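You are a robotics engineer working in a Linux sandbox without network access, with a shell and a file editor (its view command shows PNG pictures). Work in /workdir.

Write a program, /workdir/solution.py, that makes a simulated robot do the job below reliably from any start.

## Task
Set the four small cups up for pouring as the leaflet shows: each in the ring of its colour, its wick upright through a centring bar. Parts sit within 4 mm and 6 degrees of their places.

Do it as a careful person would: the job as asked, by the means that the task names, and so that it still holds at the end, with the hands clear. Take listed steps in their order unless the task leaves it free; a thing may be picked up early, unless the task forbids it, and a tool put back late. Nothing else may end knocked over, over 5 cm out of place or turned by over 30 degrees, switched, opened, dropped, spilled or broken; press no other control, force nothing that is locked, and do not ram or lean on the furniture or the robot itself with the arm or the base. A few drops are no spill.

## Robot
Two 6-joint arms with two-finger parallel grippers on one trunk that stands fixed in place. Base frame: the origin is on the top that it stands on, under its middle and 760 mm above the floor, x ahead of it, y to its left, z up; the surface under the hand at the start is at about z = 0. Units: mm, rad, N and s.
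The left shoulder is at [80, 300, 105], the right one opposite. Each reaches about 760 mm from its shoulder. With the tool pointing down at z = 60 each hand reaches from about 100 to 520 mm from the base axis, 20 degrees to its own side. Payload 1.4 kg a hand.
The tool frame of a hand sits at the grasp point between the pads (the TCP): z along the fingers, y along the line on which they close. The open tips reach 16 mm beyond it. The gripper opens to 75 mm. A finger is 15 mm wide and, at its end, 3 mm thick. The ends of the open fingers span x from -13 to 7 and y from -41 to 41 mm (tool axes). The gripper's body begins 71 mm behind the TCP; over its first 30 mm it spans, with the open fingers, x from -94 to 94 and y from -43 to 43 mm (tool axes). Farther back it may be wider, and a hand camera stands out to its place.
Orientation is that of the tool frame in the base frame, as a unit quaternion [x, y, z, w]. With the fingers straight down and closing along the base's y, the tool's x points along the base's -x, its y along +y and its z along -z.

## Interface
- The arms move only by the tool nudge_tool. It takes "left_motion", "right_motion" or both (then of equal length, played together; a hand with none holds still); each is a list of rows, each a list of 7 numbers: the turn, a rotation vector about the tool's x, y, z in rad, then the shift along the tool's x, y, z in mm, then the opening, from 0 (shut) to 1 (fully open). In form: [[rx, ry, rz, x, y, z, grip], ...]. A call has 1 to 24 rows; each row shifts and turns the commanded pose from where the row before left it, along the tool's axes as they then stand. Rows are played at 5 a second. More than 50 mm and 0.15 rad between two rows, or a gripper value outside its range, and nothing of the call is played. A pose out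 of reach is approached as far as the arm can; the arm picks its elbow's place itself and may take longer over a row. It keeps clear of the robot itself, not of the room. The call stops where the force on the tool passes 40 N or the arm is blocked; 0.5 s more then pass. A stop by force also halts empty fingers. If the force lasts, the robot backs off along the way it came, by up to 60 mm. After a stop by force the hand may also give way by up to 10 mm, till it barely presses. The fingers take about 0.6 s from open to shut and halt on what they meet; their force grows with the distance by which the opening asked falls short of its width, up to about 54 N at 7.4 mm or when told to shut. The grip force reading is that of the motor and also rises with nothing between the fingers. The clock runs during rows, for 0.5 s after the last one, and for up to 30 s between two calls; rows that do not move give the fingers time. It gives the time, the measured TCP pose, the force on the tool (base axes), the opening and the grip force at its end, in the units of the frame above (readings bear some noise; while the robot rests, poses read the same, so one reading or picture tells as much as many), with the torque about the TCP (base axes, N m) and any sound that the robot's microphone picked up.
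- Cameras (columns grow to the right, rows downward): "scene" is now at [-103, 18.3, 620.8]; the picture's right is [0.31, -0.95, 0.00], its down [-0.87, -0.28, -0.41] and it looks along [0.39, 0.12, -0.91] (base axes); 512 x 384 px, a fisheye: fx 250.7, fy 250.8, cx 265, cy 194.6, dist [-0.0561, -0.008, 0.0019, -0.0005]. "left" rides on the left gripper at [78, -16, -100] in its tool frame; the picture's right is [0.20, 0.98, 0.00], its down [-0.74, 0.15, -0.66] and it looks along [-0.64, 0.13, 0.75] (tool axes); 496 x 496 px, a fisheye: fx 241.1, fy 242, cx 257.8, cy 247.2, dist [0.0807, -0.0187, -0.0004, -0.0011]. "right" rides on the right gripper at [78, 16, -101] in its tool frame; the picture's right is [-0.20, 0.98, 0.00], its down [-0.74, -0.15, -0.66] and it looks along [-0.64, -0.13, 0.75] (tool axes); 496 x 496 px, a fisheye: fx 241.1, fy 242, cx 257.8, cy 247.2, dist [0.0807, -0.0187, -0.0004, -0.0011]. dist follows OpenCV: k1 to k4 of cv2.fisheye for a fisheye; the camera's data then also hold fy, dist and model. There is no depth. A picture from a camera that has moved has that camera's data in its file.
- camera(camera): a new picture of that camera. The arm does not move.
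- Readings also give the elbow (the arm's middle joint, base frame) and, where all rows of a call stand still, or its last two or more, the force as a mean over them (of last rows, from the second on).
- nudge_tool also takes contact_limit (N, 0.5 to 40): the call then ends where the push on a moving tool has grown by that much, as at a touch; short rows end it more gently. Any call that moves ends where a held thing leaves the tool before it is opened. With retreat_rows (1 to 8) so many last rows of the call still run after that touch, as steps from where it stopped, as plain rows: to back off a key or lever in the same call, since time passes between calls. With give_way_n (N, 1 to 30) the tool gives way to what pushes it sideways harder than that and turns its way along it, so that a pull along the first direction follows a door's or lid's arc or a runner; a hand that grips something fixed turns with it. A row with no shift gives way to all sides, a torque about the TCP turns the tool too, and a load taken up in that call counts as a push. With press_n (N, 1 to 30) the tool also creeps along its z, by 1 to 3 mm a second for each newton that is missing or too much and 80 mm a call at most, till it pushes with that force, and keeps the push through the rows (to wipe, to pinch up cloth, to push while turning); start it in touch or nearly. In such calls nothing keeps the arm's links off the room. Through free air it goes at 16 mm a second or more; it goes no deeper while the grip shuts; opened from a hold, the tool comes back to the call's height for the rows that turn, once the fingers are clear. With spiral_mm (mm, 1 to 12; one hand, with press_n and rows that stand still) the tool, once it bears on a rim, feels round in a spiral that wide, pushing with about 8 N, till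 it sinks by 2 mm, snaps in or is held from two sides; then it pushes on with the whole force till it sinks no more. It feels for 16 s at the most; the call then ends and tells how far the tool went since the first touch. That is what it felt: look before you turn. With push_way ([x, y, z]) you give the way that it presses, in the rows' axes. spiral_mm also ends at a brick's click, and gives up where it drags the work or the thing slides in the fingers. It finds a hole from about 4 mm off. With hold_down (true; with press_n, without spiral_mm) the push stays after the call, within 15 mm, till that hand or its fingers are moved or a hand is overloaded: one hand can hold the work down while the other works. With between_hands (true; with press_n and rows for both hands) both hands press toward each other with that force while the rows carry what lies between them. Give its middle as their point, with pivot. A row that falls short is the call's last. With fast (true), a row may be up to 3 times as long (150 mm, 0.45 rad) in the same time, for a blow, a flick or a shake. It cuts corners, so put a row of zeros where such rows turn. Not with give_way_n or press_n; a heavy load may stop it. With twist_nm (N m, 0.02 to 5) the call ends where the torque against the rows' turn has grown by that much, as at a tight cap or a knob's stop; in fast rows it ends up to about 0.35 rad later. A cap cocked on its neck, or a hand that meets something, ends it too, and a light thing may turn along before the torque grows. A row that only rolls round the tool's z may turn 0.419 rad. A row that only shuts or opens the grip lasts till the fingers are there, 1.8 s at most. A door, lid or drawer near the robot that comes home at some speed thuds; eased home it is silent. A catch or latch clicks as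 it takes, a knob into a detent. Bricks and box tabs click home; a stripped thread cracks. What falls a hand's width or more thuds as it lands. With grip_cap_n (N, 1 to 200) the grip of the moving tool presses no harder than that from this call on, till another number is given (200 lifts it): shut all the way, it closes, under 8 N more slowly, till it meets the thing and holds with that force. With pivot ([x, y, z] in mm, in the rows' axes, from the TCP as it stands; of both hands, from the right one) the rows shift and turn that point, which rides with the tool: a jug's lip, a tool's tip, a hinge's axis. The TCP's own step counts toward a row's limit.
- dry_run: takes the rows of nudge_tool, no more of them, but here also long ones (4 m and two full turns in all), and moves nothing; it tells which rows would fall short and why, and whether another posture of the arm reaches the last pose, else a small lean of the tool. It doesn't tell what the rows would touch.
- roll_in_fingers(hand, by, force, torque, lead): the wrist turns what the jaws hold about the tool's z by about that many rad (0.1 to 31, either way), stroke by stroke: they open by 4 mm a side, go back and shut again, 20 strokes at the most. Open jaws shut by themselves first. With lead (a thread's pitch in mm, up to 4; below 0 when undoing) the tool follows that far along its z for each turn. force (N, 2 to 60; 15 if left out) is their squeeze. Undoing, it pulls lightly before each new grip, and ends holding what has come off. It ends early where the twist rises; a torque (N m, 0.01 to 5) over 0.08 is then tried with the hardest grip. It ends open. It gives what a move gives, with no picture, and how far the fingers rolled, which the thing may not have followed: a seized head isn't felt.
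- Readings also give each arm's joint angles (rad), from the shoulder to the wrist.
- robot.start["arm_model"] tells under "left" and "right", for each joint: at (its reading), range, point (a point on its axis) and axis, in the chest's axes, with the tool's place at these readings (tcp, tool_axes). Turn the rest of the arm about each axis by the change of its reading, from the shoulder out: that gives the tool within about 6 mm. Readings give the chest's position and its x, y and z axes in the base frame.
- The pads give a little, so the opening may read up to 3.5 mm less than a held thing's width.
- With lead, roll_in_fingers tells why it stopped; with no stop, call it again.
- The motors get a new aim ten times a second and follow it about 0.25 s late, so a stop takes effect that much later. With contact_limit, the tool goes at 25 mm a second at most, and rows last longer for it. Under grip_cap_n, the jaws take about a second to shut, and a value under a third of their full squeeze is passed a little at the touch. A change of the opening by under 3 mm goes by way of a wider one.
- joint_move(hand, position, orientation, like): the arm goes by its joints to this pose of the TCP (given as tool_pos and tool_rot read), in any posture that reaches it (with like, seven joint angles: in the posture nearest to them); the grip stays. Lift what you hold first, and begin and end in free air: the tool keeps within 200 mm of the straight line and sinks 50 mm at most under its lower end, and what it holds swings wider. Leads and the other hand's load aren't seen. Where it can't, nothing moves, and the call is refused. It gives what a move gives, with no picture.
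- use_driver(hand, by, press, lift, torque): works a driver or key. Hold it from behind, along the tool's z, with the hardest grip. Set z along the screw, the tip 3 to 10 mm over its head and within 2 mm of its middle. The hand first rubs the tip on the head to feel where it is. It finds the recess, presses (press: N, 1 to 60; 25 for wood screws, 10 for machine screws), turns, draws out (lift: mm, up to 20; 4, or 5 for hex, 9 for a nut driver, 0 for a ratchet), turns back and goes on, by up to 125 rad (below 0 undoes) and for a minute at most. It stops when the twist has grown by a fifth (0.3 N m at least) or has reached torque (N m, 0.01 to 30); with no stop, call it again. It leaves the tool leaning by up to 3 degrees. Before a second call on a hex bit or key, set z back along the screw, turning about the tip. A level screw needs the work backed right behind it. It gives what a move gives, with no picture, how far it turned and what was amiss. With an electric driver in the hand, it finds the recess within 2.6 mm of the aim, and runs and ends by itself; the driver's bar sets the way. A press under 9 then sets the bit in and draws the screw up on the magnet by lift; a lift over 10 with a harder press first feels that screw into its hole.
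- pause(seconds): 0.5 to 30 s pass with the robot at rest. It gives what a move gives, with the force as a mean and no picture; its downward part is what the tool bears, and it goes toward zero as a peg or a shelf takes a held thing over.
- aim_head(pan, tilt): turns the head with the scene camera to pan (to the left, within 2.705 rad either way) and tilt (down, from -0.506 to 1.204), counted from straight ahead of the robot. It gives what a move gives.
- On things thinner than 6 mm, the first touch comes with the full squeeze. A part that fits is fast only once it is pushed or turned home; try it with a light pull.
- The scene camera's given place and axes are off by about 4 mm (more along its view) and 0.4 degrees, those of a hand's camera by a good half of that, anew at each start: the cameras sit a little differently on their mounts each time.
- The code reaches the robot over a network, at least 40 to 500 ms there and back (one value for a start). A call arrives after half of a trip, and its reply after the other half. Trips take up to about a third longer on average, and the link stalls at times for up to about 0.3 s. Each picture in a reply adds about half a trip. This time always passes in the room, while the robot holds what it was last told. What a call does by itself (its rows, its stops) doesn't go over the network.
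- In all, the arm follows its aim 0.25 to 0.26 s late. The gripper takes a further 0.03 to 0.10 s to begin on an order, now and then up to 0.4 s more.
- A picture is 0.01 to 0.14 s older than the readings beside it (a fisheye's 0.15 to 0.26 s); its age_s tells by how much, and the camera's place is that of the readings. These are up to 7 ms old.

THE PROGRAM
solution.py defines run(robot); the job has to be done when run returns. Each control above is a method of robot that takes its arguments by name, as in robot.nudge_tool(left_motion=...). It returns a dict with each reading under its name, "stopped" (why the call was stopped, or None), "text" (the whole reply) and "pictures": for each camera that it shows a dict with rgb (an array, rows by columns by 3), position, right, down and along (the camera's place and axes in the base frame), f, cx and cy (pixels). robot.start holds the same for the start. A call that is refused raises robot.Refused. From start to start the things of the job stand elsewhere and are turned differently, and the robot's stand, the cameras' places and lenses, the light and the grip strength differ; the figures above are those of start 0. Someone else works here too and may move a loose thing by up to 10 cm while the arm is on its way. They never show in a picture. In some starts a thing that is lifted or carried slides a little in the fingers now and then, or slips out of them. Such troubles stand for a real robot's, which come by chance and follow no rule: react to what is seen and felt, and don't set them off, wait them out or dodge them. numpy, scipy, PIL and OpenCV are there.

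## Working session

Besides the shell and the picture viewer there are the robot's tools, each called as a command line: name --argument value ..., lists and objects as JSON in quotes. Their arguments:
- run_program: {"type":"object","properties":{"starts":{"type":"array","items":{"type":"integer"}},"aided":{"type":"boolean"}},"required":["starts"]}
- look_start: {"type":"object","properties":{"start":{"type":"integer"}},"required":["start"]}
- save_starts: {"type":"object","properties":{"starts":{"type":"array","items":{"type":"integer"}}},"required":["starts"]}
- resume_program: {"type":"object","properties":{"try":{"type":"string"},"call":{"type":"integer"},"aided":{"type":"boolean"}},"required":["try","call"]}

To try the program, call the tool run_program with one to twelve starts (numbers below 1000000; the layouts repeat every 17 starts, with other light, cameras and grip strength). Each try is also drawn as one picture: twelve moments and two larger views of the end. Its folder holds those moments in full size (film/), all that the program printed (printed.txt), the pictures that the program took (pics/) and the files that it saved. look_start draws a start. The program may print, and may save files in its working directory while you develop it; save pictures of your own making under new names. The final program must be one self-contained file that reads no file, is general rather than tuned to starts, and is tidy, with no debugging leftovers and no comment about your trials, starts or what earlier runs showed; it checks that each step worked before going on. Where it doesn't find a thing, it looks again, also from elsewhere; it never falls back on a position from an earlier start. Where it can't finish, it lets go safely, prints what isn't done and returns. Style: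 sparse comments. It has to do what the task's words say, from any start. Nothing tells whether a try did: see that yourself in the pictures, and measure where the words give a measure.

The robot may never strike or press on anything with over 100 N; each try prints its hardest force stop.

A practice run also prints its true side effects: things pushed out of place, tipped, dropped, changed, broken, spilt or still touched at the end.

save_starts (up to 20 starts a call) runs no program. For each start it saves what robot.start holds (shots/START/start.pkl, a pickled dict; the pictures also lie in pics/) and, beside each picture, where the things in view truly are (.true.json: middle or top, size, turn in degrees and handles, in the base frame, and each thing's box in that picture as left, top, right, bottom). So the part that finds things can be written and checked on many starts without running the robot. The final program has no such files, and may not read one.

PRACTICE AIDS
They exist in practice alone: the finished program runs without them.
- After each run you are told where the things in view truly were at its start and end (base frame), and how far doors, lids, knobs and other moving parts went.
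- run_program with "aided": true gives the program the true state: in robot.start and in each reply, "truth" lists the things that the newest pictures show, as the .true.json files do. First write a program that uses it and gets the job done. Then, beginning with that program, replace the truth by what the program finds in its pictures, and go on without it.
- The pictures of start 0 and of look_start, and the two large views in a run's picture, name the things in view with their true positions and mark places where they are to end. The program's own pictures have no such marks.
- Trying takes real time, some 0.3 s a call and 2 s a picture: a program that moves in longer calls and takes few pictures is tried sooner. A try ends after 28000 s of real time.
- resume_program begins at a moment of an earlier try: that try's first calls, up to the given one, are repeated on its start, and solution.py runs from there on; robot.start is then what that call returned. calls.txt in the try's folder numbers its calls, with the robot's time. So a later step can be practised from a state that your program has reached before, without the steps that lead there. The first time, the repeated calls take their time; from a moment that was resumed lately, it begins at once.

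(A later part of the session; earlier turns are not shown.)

```bash
cd /workdir; ls; ls src dev; wc -l src/*; cat build.sh; cat src/a_geom.py src/b_view.py
```

```text
build.sh
dev
pics
runs
shots
solution.py
src
start0
dev:
base.py
cal_006_start1.pkl
cal_006_start16.pkl
ex1.py
ex2.py
ex3.py
ex4.py
ex_common.py
fit_006_start1.pkl
fit_006_start16.pkl
hist.py
lay.py
lib.py
m.png
m2.png
m7.py
m_1.png
m_6.png
mock.py
mont.py
ov0.png
ov1.png
ov2.png
p1.py
p2.py
sub.py
sw_007_start0.pkl
sw_007_start0.png
sw_007_start10.pkl
sw_007_start10.png
sw_007_start11.pkl
sw_007_start11.png
sw_007_start13.pkl
sw_007_start13.png
sw_007_start14.pkl
sw_007_start14.png
sw_007_start15.pkl
sw_007_start15.png
sw_007_start16.pkl
sw_007_start16.png
sw_007_start3.pkl
sw_007_start3.png
sw_007_start4.pkl
sw_007_start4.png
sw_007_start6.pkl
sw_007_start6.png
sw_007_start7.pkl
sw_007_start7.png
sw_007_start9.pkl
sw_007_start9.png
t1.py
t2.py
t3.py
t4.py
t5.py
t6.py
t7.py
t8.py
t9.py
u1.py
u10.py
u2.py
u3.py
u4.py
u5.py
u6.py
u7.py
u8.py
u9.py
util.py
v1.py
v2.py

src:
a_geom.py
b_view.py
c_things.py
d_arm.py
e_room.py
f_world.py
g_plan.py
h_job.py
  171 src/a_geom.py
  227 src/b_view.py
  243 src/c_things.py
  194 src/d_arm.py
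   78 src/e_room.py
  146 src/f_world.py
   90 src/g_plan.py
  387 src/h_job.py
 1536 total
#!/bin/bash
# ./build.sh [final]  -> solution.py ; always refreshes dev/lib.py
cd /workdir
python - "$1" <<'P'
import glob,sys
s="\n\n\n".join(open(f).read().strip("\n") for f in sorted(glob.glob("src/?_*.py")))+"\n"
open("dev/lib.py","w").write(s)
if sys.argv[1]=="final": open("solution.py","w").write(s)
elif sys.argv[1]=="dev": open("solution.py","w").write(s+"\n\n"+open("dev/wrap.py").read())
P
"""Sets four casting cups up for pouring: cups into their rings, then wicks, then centring bars."""
from collections import namedtuple
from copy import copy

import cv2
import numpy as np
from scipy.ndimage import gaussian_filter1d
from scipy.optimize import least_squares
from scipy.spatial.transform import Rotation

HANDS = ("left", "right")
SIDE = {"left": 1, "right": -1}
JOINTS = [0, 1, 3, 4, 5, 6]
X, Y, Z = np.eye(3)

# Sizes in mm. The jig's frame lies on its top, with x from the orange ring to the blue one.
RINGS = {"orange": (-1, 1), "blue": (1, 1), "green": (-1, -1), "pink": (1, -1)}
RING_STEP, RING_R, JIG_HALF, JIG_TOP, POCKET, POCKET_R = 47.0, 35.8, 95.0, 28.0, 21.0, 24.6
BOARD_HALF, BOARD_TOP = np.array([100.0, 130.0]), 9.0
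CUP_H, CUP_FOOT, CUP_MOUTH, CUP_BEAD, CUP_FLOOR = 62.3, 21.6, 29.2, 1.7, 2.0
WICK_H, WICK_R, TAB_R = 86.0, 1.4, 10.0
BAR_L, BAR_W, BAR_H, BOSS_L, BOSS_H, HOLE_R, FUNNEL_R = 38.0, 8.0, 11.0, 24.0, 3.0, 2.5, 5.5


# ---------------------------------------------------------------- geometry

def unit(v):
    v = np.asarray(v, float)
    return v / (np.linalg.norm(v, axis=-1, keepdims=True) + 1e-12)


def dot(a, b):
    return (a * b).sum(-1)


def pose(rot=(0, 0, 0), pos=(0, 0, 0)):
    """Transforms from rotation vectors and positions; both broadcast."""
    rot, pos = np.broadcast_arrays(np.asarray(rot, float), np.asarray(pos, float))
    T = np.zeros(rot.shape[:-1] + (4, 4))
    T[..., :3, :3] = Rotation.from_rotvec(rot.reshape(-1, 3).copy()).as_matrix().reshape(rot.shape + (3,))
    T[..., :3, 3] = pos
    T[..., 3, 3] = 1
    return T


def shift(pos):
    T = np.zeros(np.shape(pos)[:-1] + (4, 4)) + np.eye(4)
    T[..., :3, 3] = pos
    return T


def turn(axis, degrees):
    return pose(np.radians(degrees)[..., None] * np.asarray(axis, float))


def about(point, T):
    return shift(point) @ T @ shift(-np.asarray(point))


def from_axes(axes, pos):
    u, _, v = np.linalg.svd(np.array(axes, float).T)
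    T = shift(pos)
    T[:3, :3] = u @ v
    return T


def inv(T):
    return np.linalg.inv(T)


def rotvec(T):
    return Rotation.from_matrix(T[..., :3, :3]).as_rotvec()


def spin(T, v):
    return np.asarray(v, float) @ np.swapaxes(T[..., :3, :3], -1, -2)


def apply(T, P):
    P = np.asarray(P, float)
    return spin(T, P) + (T[..., :3, 3] if P.ndim == 1 else T[..., None, :3, 3])


def angle(a, b):
    return np.degrees(np.arccos(np.clip(dot(unit(a), unit(b)), -1, 1)))


def heading(v):
    return np.degrees(np.arctan2(v[..., 1], v[..., 0]))


def align(a, b):
    """The least rotation that takes direction a to direction b."""
    return turn(unit(np.cross(a, b) + 1e-9 * X), angle(a, b))


def circle(n):
    a = (np.arange(n) + 0.5) * 2 * np.pi / n
    return np.c_[np.cos(a), np.sin(a), np.zeros(n)]


def grid(*axes):
    return np.stack(np.meshgrid(*axes, indexing="ij"), -1).reshape(-1, len(axes)).astype(float)


def ramp(v, low, high):
    return np.clip((v - low) / (high - low), 0, 1)


def tool_pose(pos, yaw, pitch, roll=0.0):
    """Fingers down, then leaning forward by pitch with the camera behind them."""
    return shift(pos) @ turn(Z, yaw) @ turn(Y, 180 - np.asarray(pitch, float)) @ turn(Z, roll)


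class Chain:
    """One arm's kinematics: a vertical joint, three level ones, then the wrist's yaw and roll."""

    def __init__(self, start, hand):
        model = start["arm_model"][hand]
        chest = from_axes(start["chest axes"], start["chest position"])
        self.limits = np.array(model["range"])[JOINTS]
        self.zero = np.array(model["at"])[JOINTS]
        self.point = apply(chest, np.array(model["point"])[JOINTS])
        self.axis = unit(spin(chest, np.array(model["axis"])[JOINTS]))
        self.tool = chest @ from_axes(model["tool_axes"], model["tcp"])
        level = np.array([0, 0, np.pi / 2, 0, np.pi / 2, 0])
        self.tool, self.point, self.axis = self.links(level)
        self.zero = level
        self.base = self.point[0] * [1, 1, 0]
        self.wrist = np.array([self.point[4, 0], self.point[4, 1], self.point[5, 2]])

    def links(self, q):
        """The tool's pose, and a point and the axis of each joint."""
        steps = pose((np.asarray(q) - self.zero)[..., None] * self.axis)
        steps[..., :3, 3] = self.point - (steps[..., :3, :3] @ self.point[..., None])[..., 0]
        T = np.broadcast_to(np.eye(4), steps.shape[:-3] + (4, 4))
        points, axes = [], []
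        for j in range(6):
            points.append(apply(T, self.point[j]))
            axes.append(spin(T, self.axis[j]))
            T = T @ steps[..., j, :, :]
        return T @ self.tool, np.stack(points, -2), np.stack(axes, -2)

    def forward(self, q):
        return self.links(q)[0]

    def inverse(self, T):
        """Joint angles for tool poses, elbow up; NaN where a pose is out of reach."""
        T = T @ inv(self.tool)
        wrist = apply(T, self.wrist) - self.base
        yaw = np.arctan2(wrist[..., 1], wrist[..., 0])
        local = pose(-yaw[..., None] * Z) @ T
        ahead = local[..., :3, 0]
        pitch = np.arctan2(-ahead[..., 2], ahead[..., 0])
        pitch = np.where(pitch < -np.pi / 2, pitch + 2 * np.pi, pitch)
        swing = np.arcsin(np.clip(ahead[..., 1], -1, 1))
        rest = pose(-swing[..., None] * Z) @ pose(-pitch[..., None] * Y) @ local
        roll = np.arctan2(rest[..., 2, 1], rest[..., 1, 1])
        flat = [complex(p[0] - self.base[0], p[2]) for p in (*self.point[1:4], self.wrist)]
        upper, fore, hand = np.diff(flat)
        goal = np.hypot(wrist[..., 0], wrist[..., 1]) + 1j * wrist[..., 2] - flat[0] - hand * np.exp(-1j * pitch)
        cos = (abs(goal) ** 2 + abs(upper) ** 2 - abs(fore) ** 2) / (2 * abs(goal) * abs(upper))
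        lift = np.angle(goal) + np.arccos(np.where(abs(cos) < 0.9999, cos, np.nan))
        lean = np.angle(upper) - lift
        bend = np.angle(fore) - np.angle(goal - abs(upper) * np.exp(1j * lift))
        sense = np.sign(self.axis[range(6), [2, 1, 1, 1, 2, 0]])
        q = np.stack([yaw, lean, bend - lean, pitch - bend, swing, roll], -1)
        return self.zero + sense * ((q + np.pi) % (2 * np.pi) - np.pi)

    def margin(self, q):
        return np.nan_to_num(np.minimum(q - self.limits[:, 0], self.limits[:, 1] - q).min(-1), nan=-1.0)
# The hand cameras' mounts; by joint, the command's lead over friction each way and the share that the drive gives.
MOUNTS = {"left": pose([-0.5991, -0.4881, 1.3039], [78.2, -16.2, -100.3]),
          "right": pose([-0.5147, -0.6330, 1.6901], [78.2, 16.2, -100.3])}
LEAD = np.array([[-12, -30, -24, -30, -19, -21], [12, 21, 20, 26, 19, 21]]) / 1000
GIVE = np.array([-0.33, -0.04, -0.02, -0.05, -0.16, -0.1])
FULL = 75.0


def box(low, high, step):
    """Points on the faces of a box."""
    P = grid(*[np.linspace(a, b, int(np.ceil((b - a) / step)) + 1) for a, b in zip(low, high)])
    return P[((P == low) | (P == high)).any(1)]


def hand_parts(hand, width):
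    """Convex parts of a hand in its tool frame: two fingers, body, wrist and camera."""
    levels = np.array([16, 11, 6, 0, -7, -14, -22, -30, -38, -46, -54, -62.0])
    backs = np.interp(-levels, [-16, -6, 36, 62], [-3, -13, -47, -92])
    thick = np.interp(-levels, [-16, 14, 55], [3, 7, 24])
    finger = np.vstack([box((b, width / 2, z), (7, width / 2 + t, z), 9) for z, b, t in zip(levels, backs, thick)])
    wrist = np.vstack([circle(16) * 36 + [-44, 0, z] for z in range(-110, -230, -16)])
    camera = box((64, -31, -128), (96, -1, -94), 11) * [1, SIDE[hand], 1]
    return [finger, finger * [1, -1, 1], box((-94, -45, -101), (10, 45, -68), 14), wrist, camera]


# ---------------------------------------------------------------- pictures

class View:
    """A fisheye picture, its camera's pose, its colour maps and the pixels that nothing known hides."""

    def __init__(self, picture, T):
        self.T = T
        self.holes = []
        self.focal = np.array([picture["f"], picture["fy"]])
        self.middle = np.array([picture["cx"], picture["cy"]])
        self.lens = np.r_[picture["dist"][::-1], 1]
        self.rgb = cv2.GaussianBlur(picture["rgb"].astype(np.float32), (0, 0), 0.5)
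        light = self.rgb.mean(-1)
        self.open = cv2.erode(np.float32(cv2.blur(light, (9, 9)) > 6), np.ones((15, 15)))
        red, green, blue = cv2.split(self.rgb / (3 * light[..., None] + 30))
        a, b = red - green, green - blue
        around = cv2.medianBlur(np.uint8(light), 9).astype(np.float32)
        self.maps = {
            "green": ramp(b - a, 0.12, 0.22) * ramp(-a, 0, 0.04) * ramp(a + b, 0, 0.04),
            "orange": ramp(b, 0.125, 0.19) * ramp(a, -0.02, 0.02),
            "pink": ramp(a - b, 0.035, 0.08) * ramp(-b, -0.01, 0.015) * ramp(a, 0, 0.03) * ramp(-a, -0.26, -0.21),
            "blue": ramp(-a, 0.075, 0.13) * ramp(-b, 0, 0.03) * ramp(b - a, 0.01, 0.04),
            "pale": ramp(-np.hypot(a, b), -0.07, -0.035),
            "slate": ramp(-a - b, -0.04, 0.03),
            "wood": 16 * b,
            "wood spots": 16 * (b - cv2.blur(b, (25, 25))) * (a > 0) * (b > 0.06),
            "thin": 6 * np.abs(light - around) / (around + 20),
            "shade": -2 * np.log(light + 15),
        }

    @property
    def eye(self):
        return self.T[:3, 3]

    def project(self, P):
        c = (P - self.eye) @ self.T[:3, :3]
        r = np.hypot(c[..., 0], c[..., 1]) + 1e-9
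        t = np.arctan2(r, c[..., 2])
        t *= np.polyval(self.lens, np.minimum(t * t, 2))
        return self.middle + self.focal * c[..., :2] * (t / r)[..., None]

    def rays(self, uv):
        d = (uv - self.middle) / self.focal
        r = t = np.linalg.norm(d, axis=-1, keepdims=True) + 1e-9
        for _ in range(8):
            t = r / np.polyval(self.lens, t * t)
        return spin(self.T, np.concatenate([d * np.sin(t) / r, np.cos(t)], -1))

    def on_level(self, uv, z):
        rays = self.rays(uv)
        return self.eye + rays * ((z - self.eye[2]) / np.minimum(rays[..., 2], -0.02))[..., None]

    def sample(self, image, uv):
        image = self.maps[image] if isinstance(image, str) else image
        n = uv.size // 2
        table = np.resize(np.float32(uv), (n // 1024 + 1, 1024, 2))
        values = cv2.remap(image, table, None, cv2.INTER_LINEAR)
        return values.reshape((-1,) + image.shape[2:])[:n].reshape(uv.shape[:-1] + image.shape[2:])

    def probe(self, image, P):
        """An image's values at points in the room, and whether the points are in sight."""
        uv = self.project(P)
        return self.sample(image, uv), self.sample(self.open, uv) * ~self.buried(P)

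    def buried(self, P):
        """Whether points lie so deep in a round hole that its rim hides them."""
        hidden = np.zeros(P.shape[:-1], bool)
        for middle, radius in self.holes:
            depth = middle[2] - P[..., 2:]
            crossing = P + (self.eye - P) * depth / (self.eye[2] - P[..., 2:])
            hidden |= ((depth[..., 0] > 0) & (np.linalg.norm((P - middle)[..., :2], axis=-1) < radius + 0.5)
                       & (np.linalg.norm(crossing - middle, axis=-1) > radius - 1.5))
        return hidden

    def seen_from(self, T):
        view = copy(self)
        view.T = T
        return view

    def without(self, parts, margin=2):
        """This view with the outlines of convex parts blanked."""
        view = copy(self)
        view.open = self.open.copy()
        for P in parts:
            P = P[(P - self.eye) @ self.T[:3, 2] > 5]
            if len(P) > 2:
                outline = cv2.convexHull(np.int32(np.round(self.project(P))))
                cv2.fillConvexPoly(view.open, outline, 0)
                cv2.polylines(view.open, [outline], True, 0, 2 * margin)
        return view


def ridge(middle, left, right):
    """How far a colour stands out from both of its neighbours, as a share of their brightness."""
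    return np.sqrt(np.maximum(dot(middle - left, middle - right), 0)) / ((left + right).mean(-1) / 2 + 25)


def find_edges(view, P, along, out, cue, reach):
    """For points on a model's edges: the picture's matching edge point, the normal and a weight."""
    uv = view.project(P)
    tangent = unit(view.project(P + 0.1 * along) - uv)
    normal = tangent[:, ::-1] * [1, -1]
    normal *= np.where(dot(view.project(P + 0.1 * out) - uv, normal) < 0, -1, 1)[:, None]
    steps = np.arange(-reach - 5, reach + 5.1, 0.5)
    line = uv[:, None] + steps[:, None] * normal[:, None]
    rgb = sum(view.sample(view.rgb, line + k * tangent[:, None]) for k in (-1, 0, 1)) / 3
    if cue == "ridge":
        half = np.clip(WICK_R * view.focal[0] / np.linalg.norm(P - view.eye, axis=1).mean(), 0.5, 3)
        rgb = gaussian_filter1d(rgb, half, axis=1)
        gap = int(2 * half + 3.5)
        response = strength = ridge(rgb, np.roll(rgb, gap, 1), np.roll(rgb, -gap, 1))
    else:
        response = np.linalg.norm(gaussian_filter1d(rgb, 1.3, axis=1, order=1), axis=-1)
        strength = 5 * response / (rgb.mean((1, 2))[:, None] + 25)
    strength = strength / (strength + 0.08)
    if cue in view.maps:
        value = view.sample(cue, line)
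        strength = strength * ramp(np.roll(value, 4, 1) - np.roll(value, -4, 1), 0.03, 0.35)
    before, after = np.roll(response, 1, 1), np.roll(response, -1, 1)
    clear = view.sample(view.open, line) > 0.9
    strength = strength * (response >= before) * (response > after) * (np.abs(steps) <= reach) * clear
    pick = np.arange(len(P)), np.argmax(strength * np.exp(-(steps / reach) ** 2), 1)
    fine = 0.25 * (before - after)[pick] / np.minimum((before + after - 2 * response)[pick], -1e-6)
    seen = clear[:, len(steps) // 2]
    return uv + normal * (steps[pick[1]] + np.clip(fine, -0.3, 0.3))[:, None], normal, strength[pick] * seen, seen


Fit = namedtuple("Fit", "T support seen information")


def fit_edges(sights, T, slack, pivot=None, reaches=(6, 4, 3, 2, 2)):
    """Fits a pose to edges in pictures.

    sights lists (thing, its pose in the fitted frame, view); slack is T's spread in mm and in degrees about pivot.
    """
    pivot = apply(T, sights[0][0].middle) if pivot is None else pivot
    scale = np.r_[slack[:3], np.radians(slack[3:])]

    def moved(x):
        return about(pivot, pose((x * scale)[..., 3:], (x * scale)[..., :3])) @ T

    x = np.zeros(6)
    for reach in reaches:
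        matches = []
        for thing, seat, view in sights:
            now = moved(x) @ seat
            for P, along, out, cue, weight in thing.edges(apply(inv(now), view.eye)):
                bare = ~view.buried(apply(now, P))
                if bare.any():
                    along, out = (spin(now, np.broadcast_to(v, P.shape)[bare]) for v in (along, out))
                    uv, normal, *rates = find_edges(view, apply(now, P[bare]), along, out, cue, reach)
                    matches.append((view, apply(seat, P[bare]), uv, normal, weight * np.array([*rates, bare[bare]])))
        if not matches:
            return Fit(T, 0.0, 0.0, np.zeros((6, 6)))
        strength, seen, weights = np.hstack([match[-1] for match in matches])
        for _ in range(3):
            tries = moved(x + np.vstack([np.zeros(6), 1e-3 * np.eye(6)]))
            errors = np.hstack([dot(view.project(apply(tries, P)) - uv, normal) for view, P, uv, normal, _ in matches])
            J = (errors[1:] - errors[0]) / 1e-3
            trust = strength / (1 + (errors[0] / (0.5 * reach)) ** 2) ** 2 / (0.35 * reach) ** 2
            information = (J * trust) @ J.T + np.eye(6)
            x = x - np.linalg.solve(information, (J * trust) @ errors[0] + x)
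    support = (strength * np.exp(-errors[0] ** 2)).sum() / (seen.sum() + 1e-6)
    return Fit(moved(x), support, seen.sum() / weights.sum(), information / np.outer(scale, scale))


def fit_one(thing, views, T, slack, **options):
    return fit_edges([(thing, np.eye(4), view) for view in views], T, slack, **options)


def climb(thing, views, T, spread, rng, settle=lambda T: T, keep=120, rounds=9):
    """Improves the most promising of many poses by random steps; returns them best first, with scores."""
    def rate(T):
        return sum(thing.score(view, T) for view in views) / len(views) + thing.likelihood(T)

    T = T[np.argsort(-rate(T))[:keep]]
    for k in range(rounds):
        x = rng.normal(size=(len(T), 24, 6)) * (rng.random((len(T), 24, 6)) < 0.6) * spread * 0.78 ** k
        x[:, 0] = 0
        tries = settle(about(apply(T, thing.middle)[:, None], pose(np.radians(x[..., 3:]), x[..., :3])) @ T[:, None])
        scores = rate(tries.reshape(-1, 4, 4)).reshape(len(T), -1)
        T, scores = tries[np.arange(len(T)), scores.argmax(1)], scores.max(1)
    order = np.argsort(-scores)
    return T[order], scores[order]


def propose(thing, view, near, radius, rng, settle, count):
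    """Resting poses that put some point of a thing on pixels that look like it."""
    weight = np.clip(view.maps[thing.seed] - 0.25, 0, 0.5) * view.open
    uv = np.argwhere(weight > 0)[:, ::-1]
    close = np.linalg.norm(view.on_level(uv, thing.middle[2])[:, :2] - near[:2], axis=1) < radius + 60
    if not close.any():
        return np.zeros((0, 4, 4))
    chance = np.float64(weight[weight > 0][close])
    uv = rng.choice(uv[close], count, p=chance / chance.sum())
    T = turn(Z, rng.uniform(0, 360, count)) @ rng.choice(thing.rests, count)
    spots = rng.choice(thing.spots, count)[:, None]
    for _ in range(3):
        P = apply(T, spots)[:, 0]
        T[:, :3, 3] += view.on_level(uv, P[:, 2]) - P
        T = settle(T)
    return T[np.linalg.norm(apply(T, thing.middle)[:, :2] - near[:2], axis=1) < radius]
```

```bash
cd /workdir; cat src/c_things.py src/d_arm.py
```

```text
# ---------------------------------------------------------------- things

def grasps_at(point, pitches, contact, price):
    """Tool poses in a thing's frame that put a point of the tool on a point of the thing, and their prices."""
    return tool_pose(point, 0, pitches) @ shift(-np.asarray(contact, float)), np.full(len(pitches), price)


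def joined(*tables):
    return tuple(map(np.concatenate, zip(*tables)))


class Thing:
    """A model: middle, hull, resting poses, a coarse score in a picture and edges for a fine fit.

    A loose thing also has grasps with prices, turns that leave it the same, openings before and after a grip, its force and width,
    its place in a ring, the height to hover over that, and stays: ways to let go of it, each with how it then lies.
    """
    rests = np.eye(4)[None]
    turns = turn(Z, np.arange(0, 360, 15))
    spread = np.array([4, 4, 0, 8, 8, 10])
    T, sure, ring, tries = None, False, None, 0

    @property
    def centre(self):
        return apply(self.T, self.middle)

    @property
    def outline(self):
        return apply(self.T, self.hull)

    def squared(self, T):
        """The pose of a leaning round thing, turned about its own axis until its y is level."""
        return T @ turn(Z, heading(T[2, :2])) if T[2, 2] < 0.995 and len(self.turns) > 2 else T

    def likelihood(self, T):
        up = T[..., 2, None, :3]
        return -0.06 * ramp(angle(up, self.rests[:, 2, :3]).min(-1), 0, 10)


def facing(T, view):
    """Round things turned about their own z so that x points toward the camera, and the camera in that frame."""
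    eye = ((view.eye - T[:, :3, 3])[:, None] @ T[:, :3, :3])[:, 0]
    return T @ turn(Z, heading(eye)), np.c_[np.hypot(eye[:, 0], eye[:, 1]), np.zeros(len(eye)), eye[:, 2]]


class Jig(Thing):
    name, seed, middle, spread = "jig", "green", np.zeros(3), np.array([6, 6, 0, 0, 0, 5])
    rings = {colour: RING_STEP * np.array([*corner, 0]) for colour, corner in RINGS.items()}
    hull = box((-JIG_HALF, -JIG_HALF, -JIG_TOP), (JIG_HALF, JIG_HALF, 0), 64)
    spots = rings["green"] + circle(24) * (RING_R - 4)

    def score(self, view, T):
        found = [view.probe(colour, apply(T, at + circle(12) * (RING_R - 4))) for colour, at in self.rings.items()]
        return np.mean([(value * seen).mean(-1) for value, seen in found], 0)

    def edges(self, eye):
        out = circle(56)
        return [(at + out * RING_R, np.cross(Z, out), out, colour, 1.0) for colour, at in self.rings.items()]


class Board(Thing):
    name, seed, middle, spread = "board", "slate", np.zeros(3), np.array([15, 15, 0, 0, 0, 8])
    hull = box((*-BOARD_HALF, -BOARD_TOP), (*BOARD_HALF, 0), 70)
    spots = grid(np.linspace(-0.8, 0.8, 5), np.linspace(-0.8, 0.8, 5), [0]) * [*BOARD_HALF, 0]
    out = np.repeat([X, -X, Y, -Y], 14, 0)
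    border = (out + np.cross(Z, out) * np.tile(np.linspace(-0.92, 0.92, 14), 4)[:, None]) * [*BOARD_HALF, 0]

    def score(self, view, T):
        inner, seen = view.probe("slate", apply(T, np.vstack([self.border[::2] - 7 * self.out[::2], self.spots])))
        outer, also = view.probe("slate", apply(T, self.border[::2] + 9 * self.out[::2]))
        return ((1.5 * inner - 0.5) * seen).mean(-1) - 0.7 * (outer * also).mean(-1)

    def edges(self, eye):
        return [(self.border, np.cross(Z, self.out), self.out, "slate", 1.0)]


class Cup(Thing):
    middle = CUP_H / 2 * Z
    taper = (CUP_MOUTH - CUP_FOOT) / CUP_H
    rests = turn(Y, [0, 0, 83, 83, 83, 180, 17, 57])
    hull = np.vstack([circle(20) * r + h * Z for r, h in
                      np.linspace((CUP_FOOT + 0.4, 0), (CUP_MOUTH + 0.4, CUP_H), 4)])
    spots = hull[20:60]
    grasps, prices = joined(*[grasps_at(height * Z, np.arange(-180, 180, 7.5), [-3, 0, 0], price)
                              for height, price in ((47, 0), (36, 0.4), (22, 1.5))])
    opening, parting, force, widths = FULL, FULL, 12, (40, 66)
    place, hover = -POCKET * Z, POCKET + 12
    stays = [(R, R) for R in (np.eye(4), *turn(Z, np.arange(0, 360, 45)) @ turn(Y, 83))]
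    least_score, least_support = 0.25, 0.44

    def __init__(self, colour):
        self.colour = self.seed = colour
        self.name = colour + " cup"

    def wall(self, degrees, height):
        out = spin(turn(Z, degrees), X)
        return out * (CUP_FOOT + self.taper * height)[..., None] + height[..., None] * Z, unit(out - self.taper * Z)

    def score(self, view, T):
        T, eye = facing(T, view)
        P, normal = self.wall(*grid([-70, -42, -14, 14, 42, 70], [5, 21, 38, 54]).T)
        tint, seen = view.probe(self.colour, apply(T, P))
        wall = np.maximum(dot(unit(eye[:, None] - P), normal), 0) * (tint - 0.45) * seen
        above = eye[:, 2, None, None] > CUP_H / 2
        P = np.vstack([circle(8), circle(3) * 0.4]) * np.where(above, CUP_MOUTH - 4, CUP_FOOT - 4) + above * CUP_H * Z
        pale, seen = view.probe("pale", apply(T, P))
        end = np.abs(unit(eye[:, None] - P)[..., 2]) * (pale - 0.6) * seen
        return 2.5 * wall.mean(-1) + end.mean(-1) * np.where(above[:, 0, 0], 0.9, 0.5)

    def edges(self, eye):
        out = circle(44)
        along = np.cross(Z, out)
        limit = (CUP_FOOT + self.taper * eye[2]) / (np.hypot(*eye[:2]) + 1e-6)
        front = out @ unit(eye * [1, 1, 0]) > limit + 0.08
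        back = out @ unit(eye * [1, 1, 0]) < limit - 0.08
        bead = out * CUP_MOUTH + (CUP_H - CUP_BEAD) * Z
        side = unit(np.cross(eye - bead, along))
        side *= np.sign(dot(side, out * np.sign(eye[2] - CUP_H) - front[:, None] * Z))[:, None]
        rim, foot = bead + CUP_BEAD * side, out * CUP_FOOT
        groups = [(rim[front], along[front], -side[front], self.colour, 1.0),
                  (foot[front], along[front], -Z, self.colour, 0.7)]
        if eye[2] > CUP_H:
            groups.append((rim[~front], along[~front], side[~front], None, 1.0))
        if eye[2] < 0:
            groups.append((foot[back], along[back], out[back], None, 0.7))
        if abs(limit) < 0.8:
            P, normal = self.wall(*grid(heading(eye) + np.degrees(np.arccos(limit)) * np.array([-1, 1]),
                                        np.linspace(4, 50, 9)).T)
            groups.append((P, unit(Z + self.taper * normal), normal, self.colour, 1.0))
        return groups


class Wick(Thing):
    name, seed, middle = "wick", "thin", WICK_H / 2 * Z
    rests = turn(Y, [0, 0, 0, 95.7])
    spots = np.linspace(10, WICK_H, 20)[:, None] * Z
    hull = np.vstack([circle(12) * TAB_R, *[circle(3) * WICK_R + P for P in spots[::-2]]])
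    grasps, prices = joined(grasps_at(73 * Z, np.arange(-30, 61, 5), [2, 0, 8], 0),
                            grasps_at(80 * Z, np.arange(-60, 61, 7.5), [2, 0, 11], 1),
                            grasps_at(28 * Z, np.r_[-80:-34:5, 35:81:5], [2, 0, 12.8], 1))
    opening, parting, force, widths = 24, 20, 12, (0, 8)
    place, hover = (CUP_FLOOR - POCKET) * Z, CUP_H + 8
    stays = [(np.eye(4), np.eye(4))]
    least_score, least_support = 0.45, 0.45

    def score(self, view, T):
        T, eye = facing(T, view)
        stem = np.r_[np.linspace(12, WICK_H - 2, 12), WICK_H + 5, WICK_H + 9][:, None] * Z
        gap = (WICK_R + 2.2 * np.linalg.norm(eye, axis=1) / view.focal[0])[:, None, None] * Y
        middle, seen = view.probe(view.rgb, apply(T, stem))
        sides = [view.probe(view.rgb, apply(T, stem + k * gap))[0] for k in (-1, 1)]
        line = (np.tanh(ridge(middle, *sides) / 0.16) - 0.15) * seen
        inner, seen = view.probe(view.rgb, apply(T, circle(8) * (TAB_R - 3)))
        outer = view.probe(view.rgb, apply(T, circle(8) * (TAB_R + 3)))[0]
        tab = np.tanh(np.linalg.norm(inner - outer, axis=-1) / (outer.mean(-1) + 25) / 0.2) * seen
        return 0.8 * line[:, :12].mean(-1) - 0.15 * line[:, 12:].mean(-1) + 0.35 * np.sort(tab)[:, :6].mean(-1)

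    def edges(self, eye):
        across, out = unit(np.cross(eye, Z)), circle(24)
        return [(np.linspace(14, WICK_H - 3, 24)[:, None] * Z, Z, across, "ridge", 1.0),
                (WICK_H * Z[None] - unit(eye * [1, 1, 0]) * WICK_R / 2, across, Z, None, 3.0),
                (out * TAB_R + 0.3 * Z, np.cross(Z, out), out, None, 0.6)]


class Bar(Thing):
    name, seed, middle = "bar", "wood spots", np.array([0, 0, 6.0])
    rests = turn(X, [0, 0, 0, 0, 90, 180])
    spots = grid(np.linspace(-34, 34, 18), [-3, 3], [7])
    profile = np.array([[-BAR_L, 0, BAR_H], [BAR_L, 0, BAR_H], [BAR_L, 0, BOSS_H], [BOSS_L, 0, BOSS_H],
                        [BOSS_L, 0, 0], [-BOSS_L, 0, 0], [-BOSS_L, 0, BOSS_H], [-BAR_L, 0, BOSS_H]])
    hull = np.vstack([grid(np.linspace(-BAR_L, BAR_L, 9), [-BAR_W, BAR_W], [BOSS_H, BAR_H]),
                      grid(np.linspace(-BOSS_L, BOSS_L, 7), [-BAR_W, BAR_W], [0])])
    turns = turn(Z, [0, 180])
    grasps, prices = joined(*[grasps_at([5 + 8.5 * np.tan(np.radians(pitch)) + aside, 0, 2], [pitch],
                                        [7 if pitch >= 0 else 5.5, 0, 16 if pitch >= 0 else 18], abs(aside) / 12)
                              for pitch in np.arange(-10, 46, 5) for aside in (0, -14, 12)])
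    edgewise = grasps_at([-3, 0, 1], np.arange(0, 41, 8), [7, 0, 16], 0.5)
    grasps, prices = joined((grasps, prices), *[(shift(6 * Z) @ R @ G, price) for R, (G, price) in zip(
        turn(X, -90) @ turns, [edgewise] * 2)])
    opening, parting, force, widths = 32, 25, 15, (6, 20)
    place, hover = (CUP_H - POCKET - BOSS_H) * Z, WICK_H + CUP_FLOOR + BOSS_H - CUP_H + 9
    stays = [(R @ turn(X, tip), R) for R in turn(Z, np.arange(0, 360, 30)) for tip in (0, 33)]
    least_score, least_support = 0.5, 0.42

    def score(self, view, T):
        eye = unit(((view.eye - apply(T, self.middle))[:, None] @ T[:, :3, :3]))
        across = unit(np.cross(eye, X))
        blur = 1.6 * np.linalg.norm(view.eye - T[:, :3, 3], axis=1)[:, None, None] / view.focal[0] + 0.5
        half = (np.abs(across) @ [0, BAR_W, 4.8])[..., None]
        axis = np.linspace(-32, 32, 8)[:, None] * X + 6.3 * Z
        ends = np.array([[-1], [1]]) * X
        stretch = blur / np.maximum(np.linalg.norm(eye[..., 1:], axis=-1, keepdims=True), 0.3) + 3 * np.abs(eye[..., :1])
        steps = []
        for P, out, gap in ((axis + across * half, across, blur), (axis - across * half, -across, blur),
                            (ends * BAR_L + 7 * Z, ends, stretch)):
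            inner, seen = view.probe("wood", apply(T, P - gap * out))
            outer, also = view.probe("wood", apply(T, P + gap * out))
            steps.append((np.tanh(2 * (inner - outer)) * seen * also).mean(-1))
        face = np.where(eye[..., 2:] > 0, BAR_H, 0) * Z
        shade, seen = view.probe("shade", apply(T, face + np.array([0, -10, 10])[:, None] * X))
        hole = np.tanh(shade[:, 0] - shade[:, 1:].max(-1)) * seen.min(-1) * ramp(np.abs(eye[:, 0, 2]), 0.1, 0.4)
        return 0.2 * (steps[0] + steps[1]) + 0.2 * np.minimum(steps[0], steps[1]) + 0.25 * steps[2] + 0.3 * hole

    def edges(self, eye):
        corners = self.profile
        runs = np.roll(corners, -1, 0) - corners
        normals = unit(np.cross(runs, Y))
        lines = [(corner + k * BAR_W * Y, run, normal, k * Y)
                 for corner, run, normal in zip(corners, runs, normals) for k in (-1, 1)]
        lines += [(corners[i] - BAR_W * Y, 2 * BAR_W * Y, normals[i], normals[i - 1]) for i in (0, 1, 2, 4, 5, 7)]
        rows = []
        for start, run, first, second in lines:
            count = int(np.ceil(np.linalg.norm(run) / 3.5))
            rows += [(start + run * (i + 0.5) / count, unit(run), first, second) for i in range(count)]
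        P, along, first, second = np.swapaxes(rows, 0, 1)
        sight = unit(eye - P)
        way = np.abs(P + np.arange(2, 20, 2)[:, None, None] * sight - BAR_H * Z)
        sunk = (P + np.arange(2, 20, 2)[:, None, None] * sight)[..., 2] < BAR_H
        hidden = (sunk & (way[..., 1] < BAR_W) & (way[..., 0] < BAR_L)
                  & (way[..., 2] < np.where(way[..., 0] < BOSS_L, BAR_H, BAR_H - BOSS_H))).any(0)
        one, two = dot(sight, first), dot(sight, second)
        outline = (one * two < 0) & ~hidden
        crease = (np.minimum(one, two) > 0.2) & ~hidden
        out = circle(14)
        groups = [(P[outline], along[outline], (first + second)[outline], "wood", 1.0),
                  (P[crease], along[crease], first[crease], None, 0.3)]
        if abs(unit(eye - self.middle)[2]) > 0.25:
            hole = out * HOLE_R + BAR_H * Z if eye[2] > 0 else out * FUNNEL_R
            groups.append((hole, np.cross(Z, out), out, "shade", 0.8))
        return groups


class Fingers(Thing):
    """The outer edges and ends of the open fingers, by which a camera's place on its hand is found."""
    middle = np.zeros(3)
    edge = np.linspace([8.4, 38.6, 13], [8.4, 43.2, -12], 12)
    end = np.array([[5.6, 39.0, 16]])

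    def edges(self, eye):
        along = unit(self.edge[-1] - self.edge[0])
        return [group for k in (1, -1) for group in (
            (self.edge * [1, k, 1], along * [1, k, 1], k * Y, "shade", 1.0),
            (self.end * [1, k, 1], Y, Z, "shade", 4.0))]
# ---------------------------------------------------------------- arms

class Setback(Exception):
    """A step did not work; the job goes on from what the cameras show."""


class Arm:
    """An arm whose readings are corrected by a calibration and whose commands run ahead of its friction."""

    def __init__(self, robot, hand):
        self.robot, self.hand = robot, hand
        self.chain = Chain(robot.start, hand)
        self.mount = MOUNTS[hand]
        self.errors = np.array([np.zeros(6), np.zeros(6), GIVE])
        self.lead = LEAD.copy()
        self.opening = FULL
        self.read(robot.start)
        self.command = self.reading
        self.home = self.chain.inverse(tool_pose(self.chain.base + [20, 250 * SIDE[hand], 215], 85 * SIDE[hand], 20))
        self.other = None

    def read(self, reply):
        self.reading = np.array(reply[self.hand + "_joint angles"])[JOINTS]
        self.width = reply[self.hand + "_width"]

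    def bend(self, q, errors=None):
        """True joint angles minus the motors' ones: an offset and a sag under the hand's weight."""
        offset, sag, _ = self.errors if errors is None else errors
        T, points, axes = self.chain.links(q)
        lever = dot(np.cross(apply(T, [-30, 0, -110])[..., None, :] - points, -Z), axes) / 400
        return offset + sag * lever

    def motors_for(self, q):
        return q - self.bend(q - self.bend(q))

    @property
    def motors(self):
        return self.reading + self.errors[2] * (self.command - self.reading)

    @property
    def joints(self):
        return self.motors + self.bend(self.motors)

    @property
    def tool(self):
        return self.chain.forward(self.joints)

    def solve(self, T):
        """Joint angles for tool poses, and their margin to the limits, a stretched elbow and the upper arm."""
        chain = self.chain
        q = chain.inverse(T)
        swing = turn(chain.axis[0], np.degrees(np.nan_to_num(q[..., 0]) - chain.zero[0]))
        lift = turn(chain.axis[1], np.degrees(np.nan_to_num(q[..., 1]) - chain.zero[1]))
        upper = unit(spin(swing @ lift, chain.point[2] - chain.point[1]))
        camera = apply(T, self.mount[:3, 3] - 10 * Z) - chain.base - spin(swing, chain.point[1] - chain.base)
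        gap = np.linalg.norm(camera - upper * np.maximum(dot(camera, upper), 0)[..., None], axis=-1)
        return q, np.min([chain.margin(q - self.errors[0]) - 0.04, chain.margin(q), np.nan_to_num(q[..., 2]) - 0.42,
                          (gap - 58) / 100], 0)

    def outline(self, q):
        """Convex parts that cover the whole arm."""
        T, points, _ = self.chain.links(q)
        points[0] = self.chain.base
        ball = 52 * unit(box((-1, -1, -1), (1, 1, 1), 1))
        links = [np.vstack([a + ball, b + ball]) for a, b in zip(points, points[1:])]
        return links + [apply(T, P) for P in hand_parts(self.hand, self.width)]

    def play(self, rows, **options):
        for first in range(0, len(rows), 24):
            reply = self.robot.nudge_tool(**{self.hand + "_motion": rows[first:first + 24]}, **options)
            self.read(reply)
            if reply["stopped"]:
                self.command = self.reading
                raise Setback(f"the {self.hand} arm stopped: {reply['stopped']}")

    def grip(self, *openings, **options):
        self.opening = openings[-1]
        self.play([[0] * 6 + [float(opening / FULL)] for opening in openings], **options)

    def spaced(self, path, step):
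        """Joint angles along a path, about step mm apart and closer at its ends."""
        T = self.chain.forward(path)
        lengths = np.maximum(np.linalg.norm(np.diff(T[:, :3, 3], axis=0), axis=1),
                             330 * np.abs(np.diff(path, axis=0)).max(1))
        way = np.r_[0, np.cumsum(lengths + 1e-6)]
        t = np.linspace(0, 1, int(np.ceil(way[-1] / step)) + 1)
        t = 0.4 * t + 0.6 * t * t * (3 - 2 * t)
        return np.stack([np.interp(t * way[-1], way, column) for column in path.T], 1)

    def move(self, *legs, opening=None, learn=True):
        """Follows legs, each true joint angles and a step in mm a row, slowing between them."""
        at, lead, commands = self.motors, self.command - self.motors, [self.command]
        for path, step in legs:
            aims = self.spaced(np.vstack([at, self.motors_for(np.atleast_2d(path))]), step)
            moving = np.ptp(aims, axis=0) > 0.0012
            lead = np.clip(lead, *0.6 * self.lead)
            for i, way in enumerate(np.diff(aims, axis=0) * moving):
                lead = np.select([way < 0, way > 0], self.lead, lead)
                commands += [at + np.clip(lead, *0.8 * self.lead)] * (i == 0) + [aims[i + 1] + lead]
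            travel, at = at - aims[0], aims[-1]
        self.opening = self.opening if opening is None else opening
        self.command = commands[-1]
        self.play(self.rows(commands + commands[-1:]))
        if learn:
            felt = np.clip(self.command - self.motors, *1.8 * LEAD)
            self.lead += 0.6 * (felt - self.lead) * [way < 0, way > 0]

    def rows(self, commands):
        rows = []
        for a, b in zip(commands, commands[1:]):
            for parts in range(1, 9):
                T = self.chain.forward(np.linspace(a, b, parts + 1))
                D = inv(T[:-1]) @ T[1:]
                steps = np.c_[rotvec(D), D[:, :3, 3], np.full(parts, self.opening / FULL)]
                if np.linalg.norm(steps[:, :3], axis=1).max() < 0.147 and np.linalg.norm(steps[:, 3:6], axis=1).max() < 49:
                    break
            rows += steps.tolist()
        return rows

    def line(self, target):
        """Joint angles on the straight way to a tool pose."""
        T = self.tool
        t = np.linspace(0, 1, 7)[1:, None]
        way = pose(t * rotvec(target @ inv(T))) @ pose(rotvec(T))
        way[:, :3, 3] = T[:3, 3] + t * (target - T)[:3, 3]
        q, margin = self.solve(way)
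        if margin.min() < -0.04:
            raise Setback(f"out of the {self.hand} arm's reach")
        return q

    def miss(self, target, point):
        return apply(self.tool, point) - apply(target, point)

    def aim(self, target, point, tolerance, learn=True):
        """Small moves until a point of the tool is where the target pose puts it."""
        for _ in range(3):
            if np.linalg.norm(self.miss(target, point) * [1, 1, 0.6]) < tolerance:
                return
            self.move((self.line(target), 8), learn=learn)

    def rise(self, T, heights, way=Z, point=np.zeros(3), aside=0):
        """Joint angles above a tool pose, as far as the arm reaches; where it must, the tool leans out about a point."""
        leans = np.arange(0, 56, 1.5)
        side = np.cross(unit((T[:3, 3] - self.chain.base) * [1, 1, 0]), Z)
        q, margin = self.solve(shift(heights[:, None] * way + aside)[:, None] @ about(apply(T, point), turn(side, leans)) @ T)
        path, lean = [], 0
        for options, fits in zip(q, margin > np.minimum(heights / 600 - 0.02, 0.05)[:, None]):
            if not fits[lean:].any():
                break
            lean += np.argmax(fits[lean:])
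            path.append(options[lean])
        return np.reshape(path, (-1, 6))

    def look(self):
        view = View(self.robot.camera(camera=self.hand)["pictures"][self.hand], self.tool @ self.mount)
        return view, view.without([apply(self.tool, P) for P in hand_parts(self.hand, self.width)[:4]], 3)


def whitening(fit, eye):
    """Weighs a pose's error, taken in its own frame, by the spread of its fit and the sway of the camera."""
    axes = np.kron(np.eye(2), fit.T[:3, :3])
    sway = 0.0025 * np.vstack([np.cross(np.eye(3), fit.T[:3, 3] - eye).T, np.eye(3)])
    spread = 2 * inv(fit.information) + sway @ sway.T + np.diag([0.3] * 3 + [0] * 3)
    return np.linalg.cholesky(inv(axes.T @ spread @ axes)).T


def calibrate(arms, shots, jig):
    """Fits both arms' errors and the jig's pose to pictures of the jig.

    shots holds for each arm: readings, commands, and the jig's fit in the camera's frame with its whitening.
    """
    spread = np.r_[[0.04] * 6, 0.001, 0.015, 0.015, 0.035, 0.015, 0.005, 0.1, [0.04] * 3, 0.08, 0.08, [0.005] * 3, [0.6] * 3]

    def unpack(x):
        fitted = []
        for arm, v in zip(arms, x[3:].reshape(len(arms), -1) * spread):
            fitted.append((arm.errors + v[:18].reshape(3, 6), about(12 * Z, pose(v[18:21], v[21:])) @ arm.mount))
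        return shift([6 * x[0], 6 * x[1], 0]) @ jig @ turn(Z, 2 * x[2]), fitted

    def residuals(x):
        T, fitted = unpack(x)
        parts = [x]
        for arm, (errors, mount), own in zip(arms, fitted, shots):
            reading, command, seen, whiten = map(np.array, zip(*own))
            q = reading + errors[2] * (command - reading)
            miss = inv(T) @ arm.chain.forward(q + arm.bend(q, errors)) @ mount @ seen
            parts.append((whiten @ np.c_[miss[:, :3, 3], rotvec(miss)][..., None]).ravel())
        return np.concatenate(parts)

    result = least_squares(residuals, np.zeros(3 + len(arms) * len(spread)), loss="soft_l1", f_scale=3)
    jig, fitted = unpack(result.x)
    for arm, (errors, mount) in zip(arms, fitted):
        arm.errors, arm.mount = errors, mount
    return jig
```

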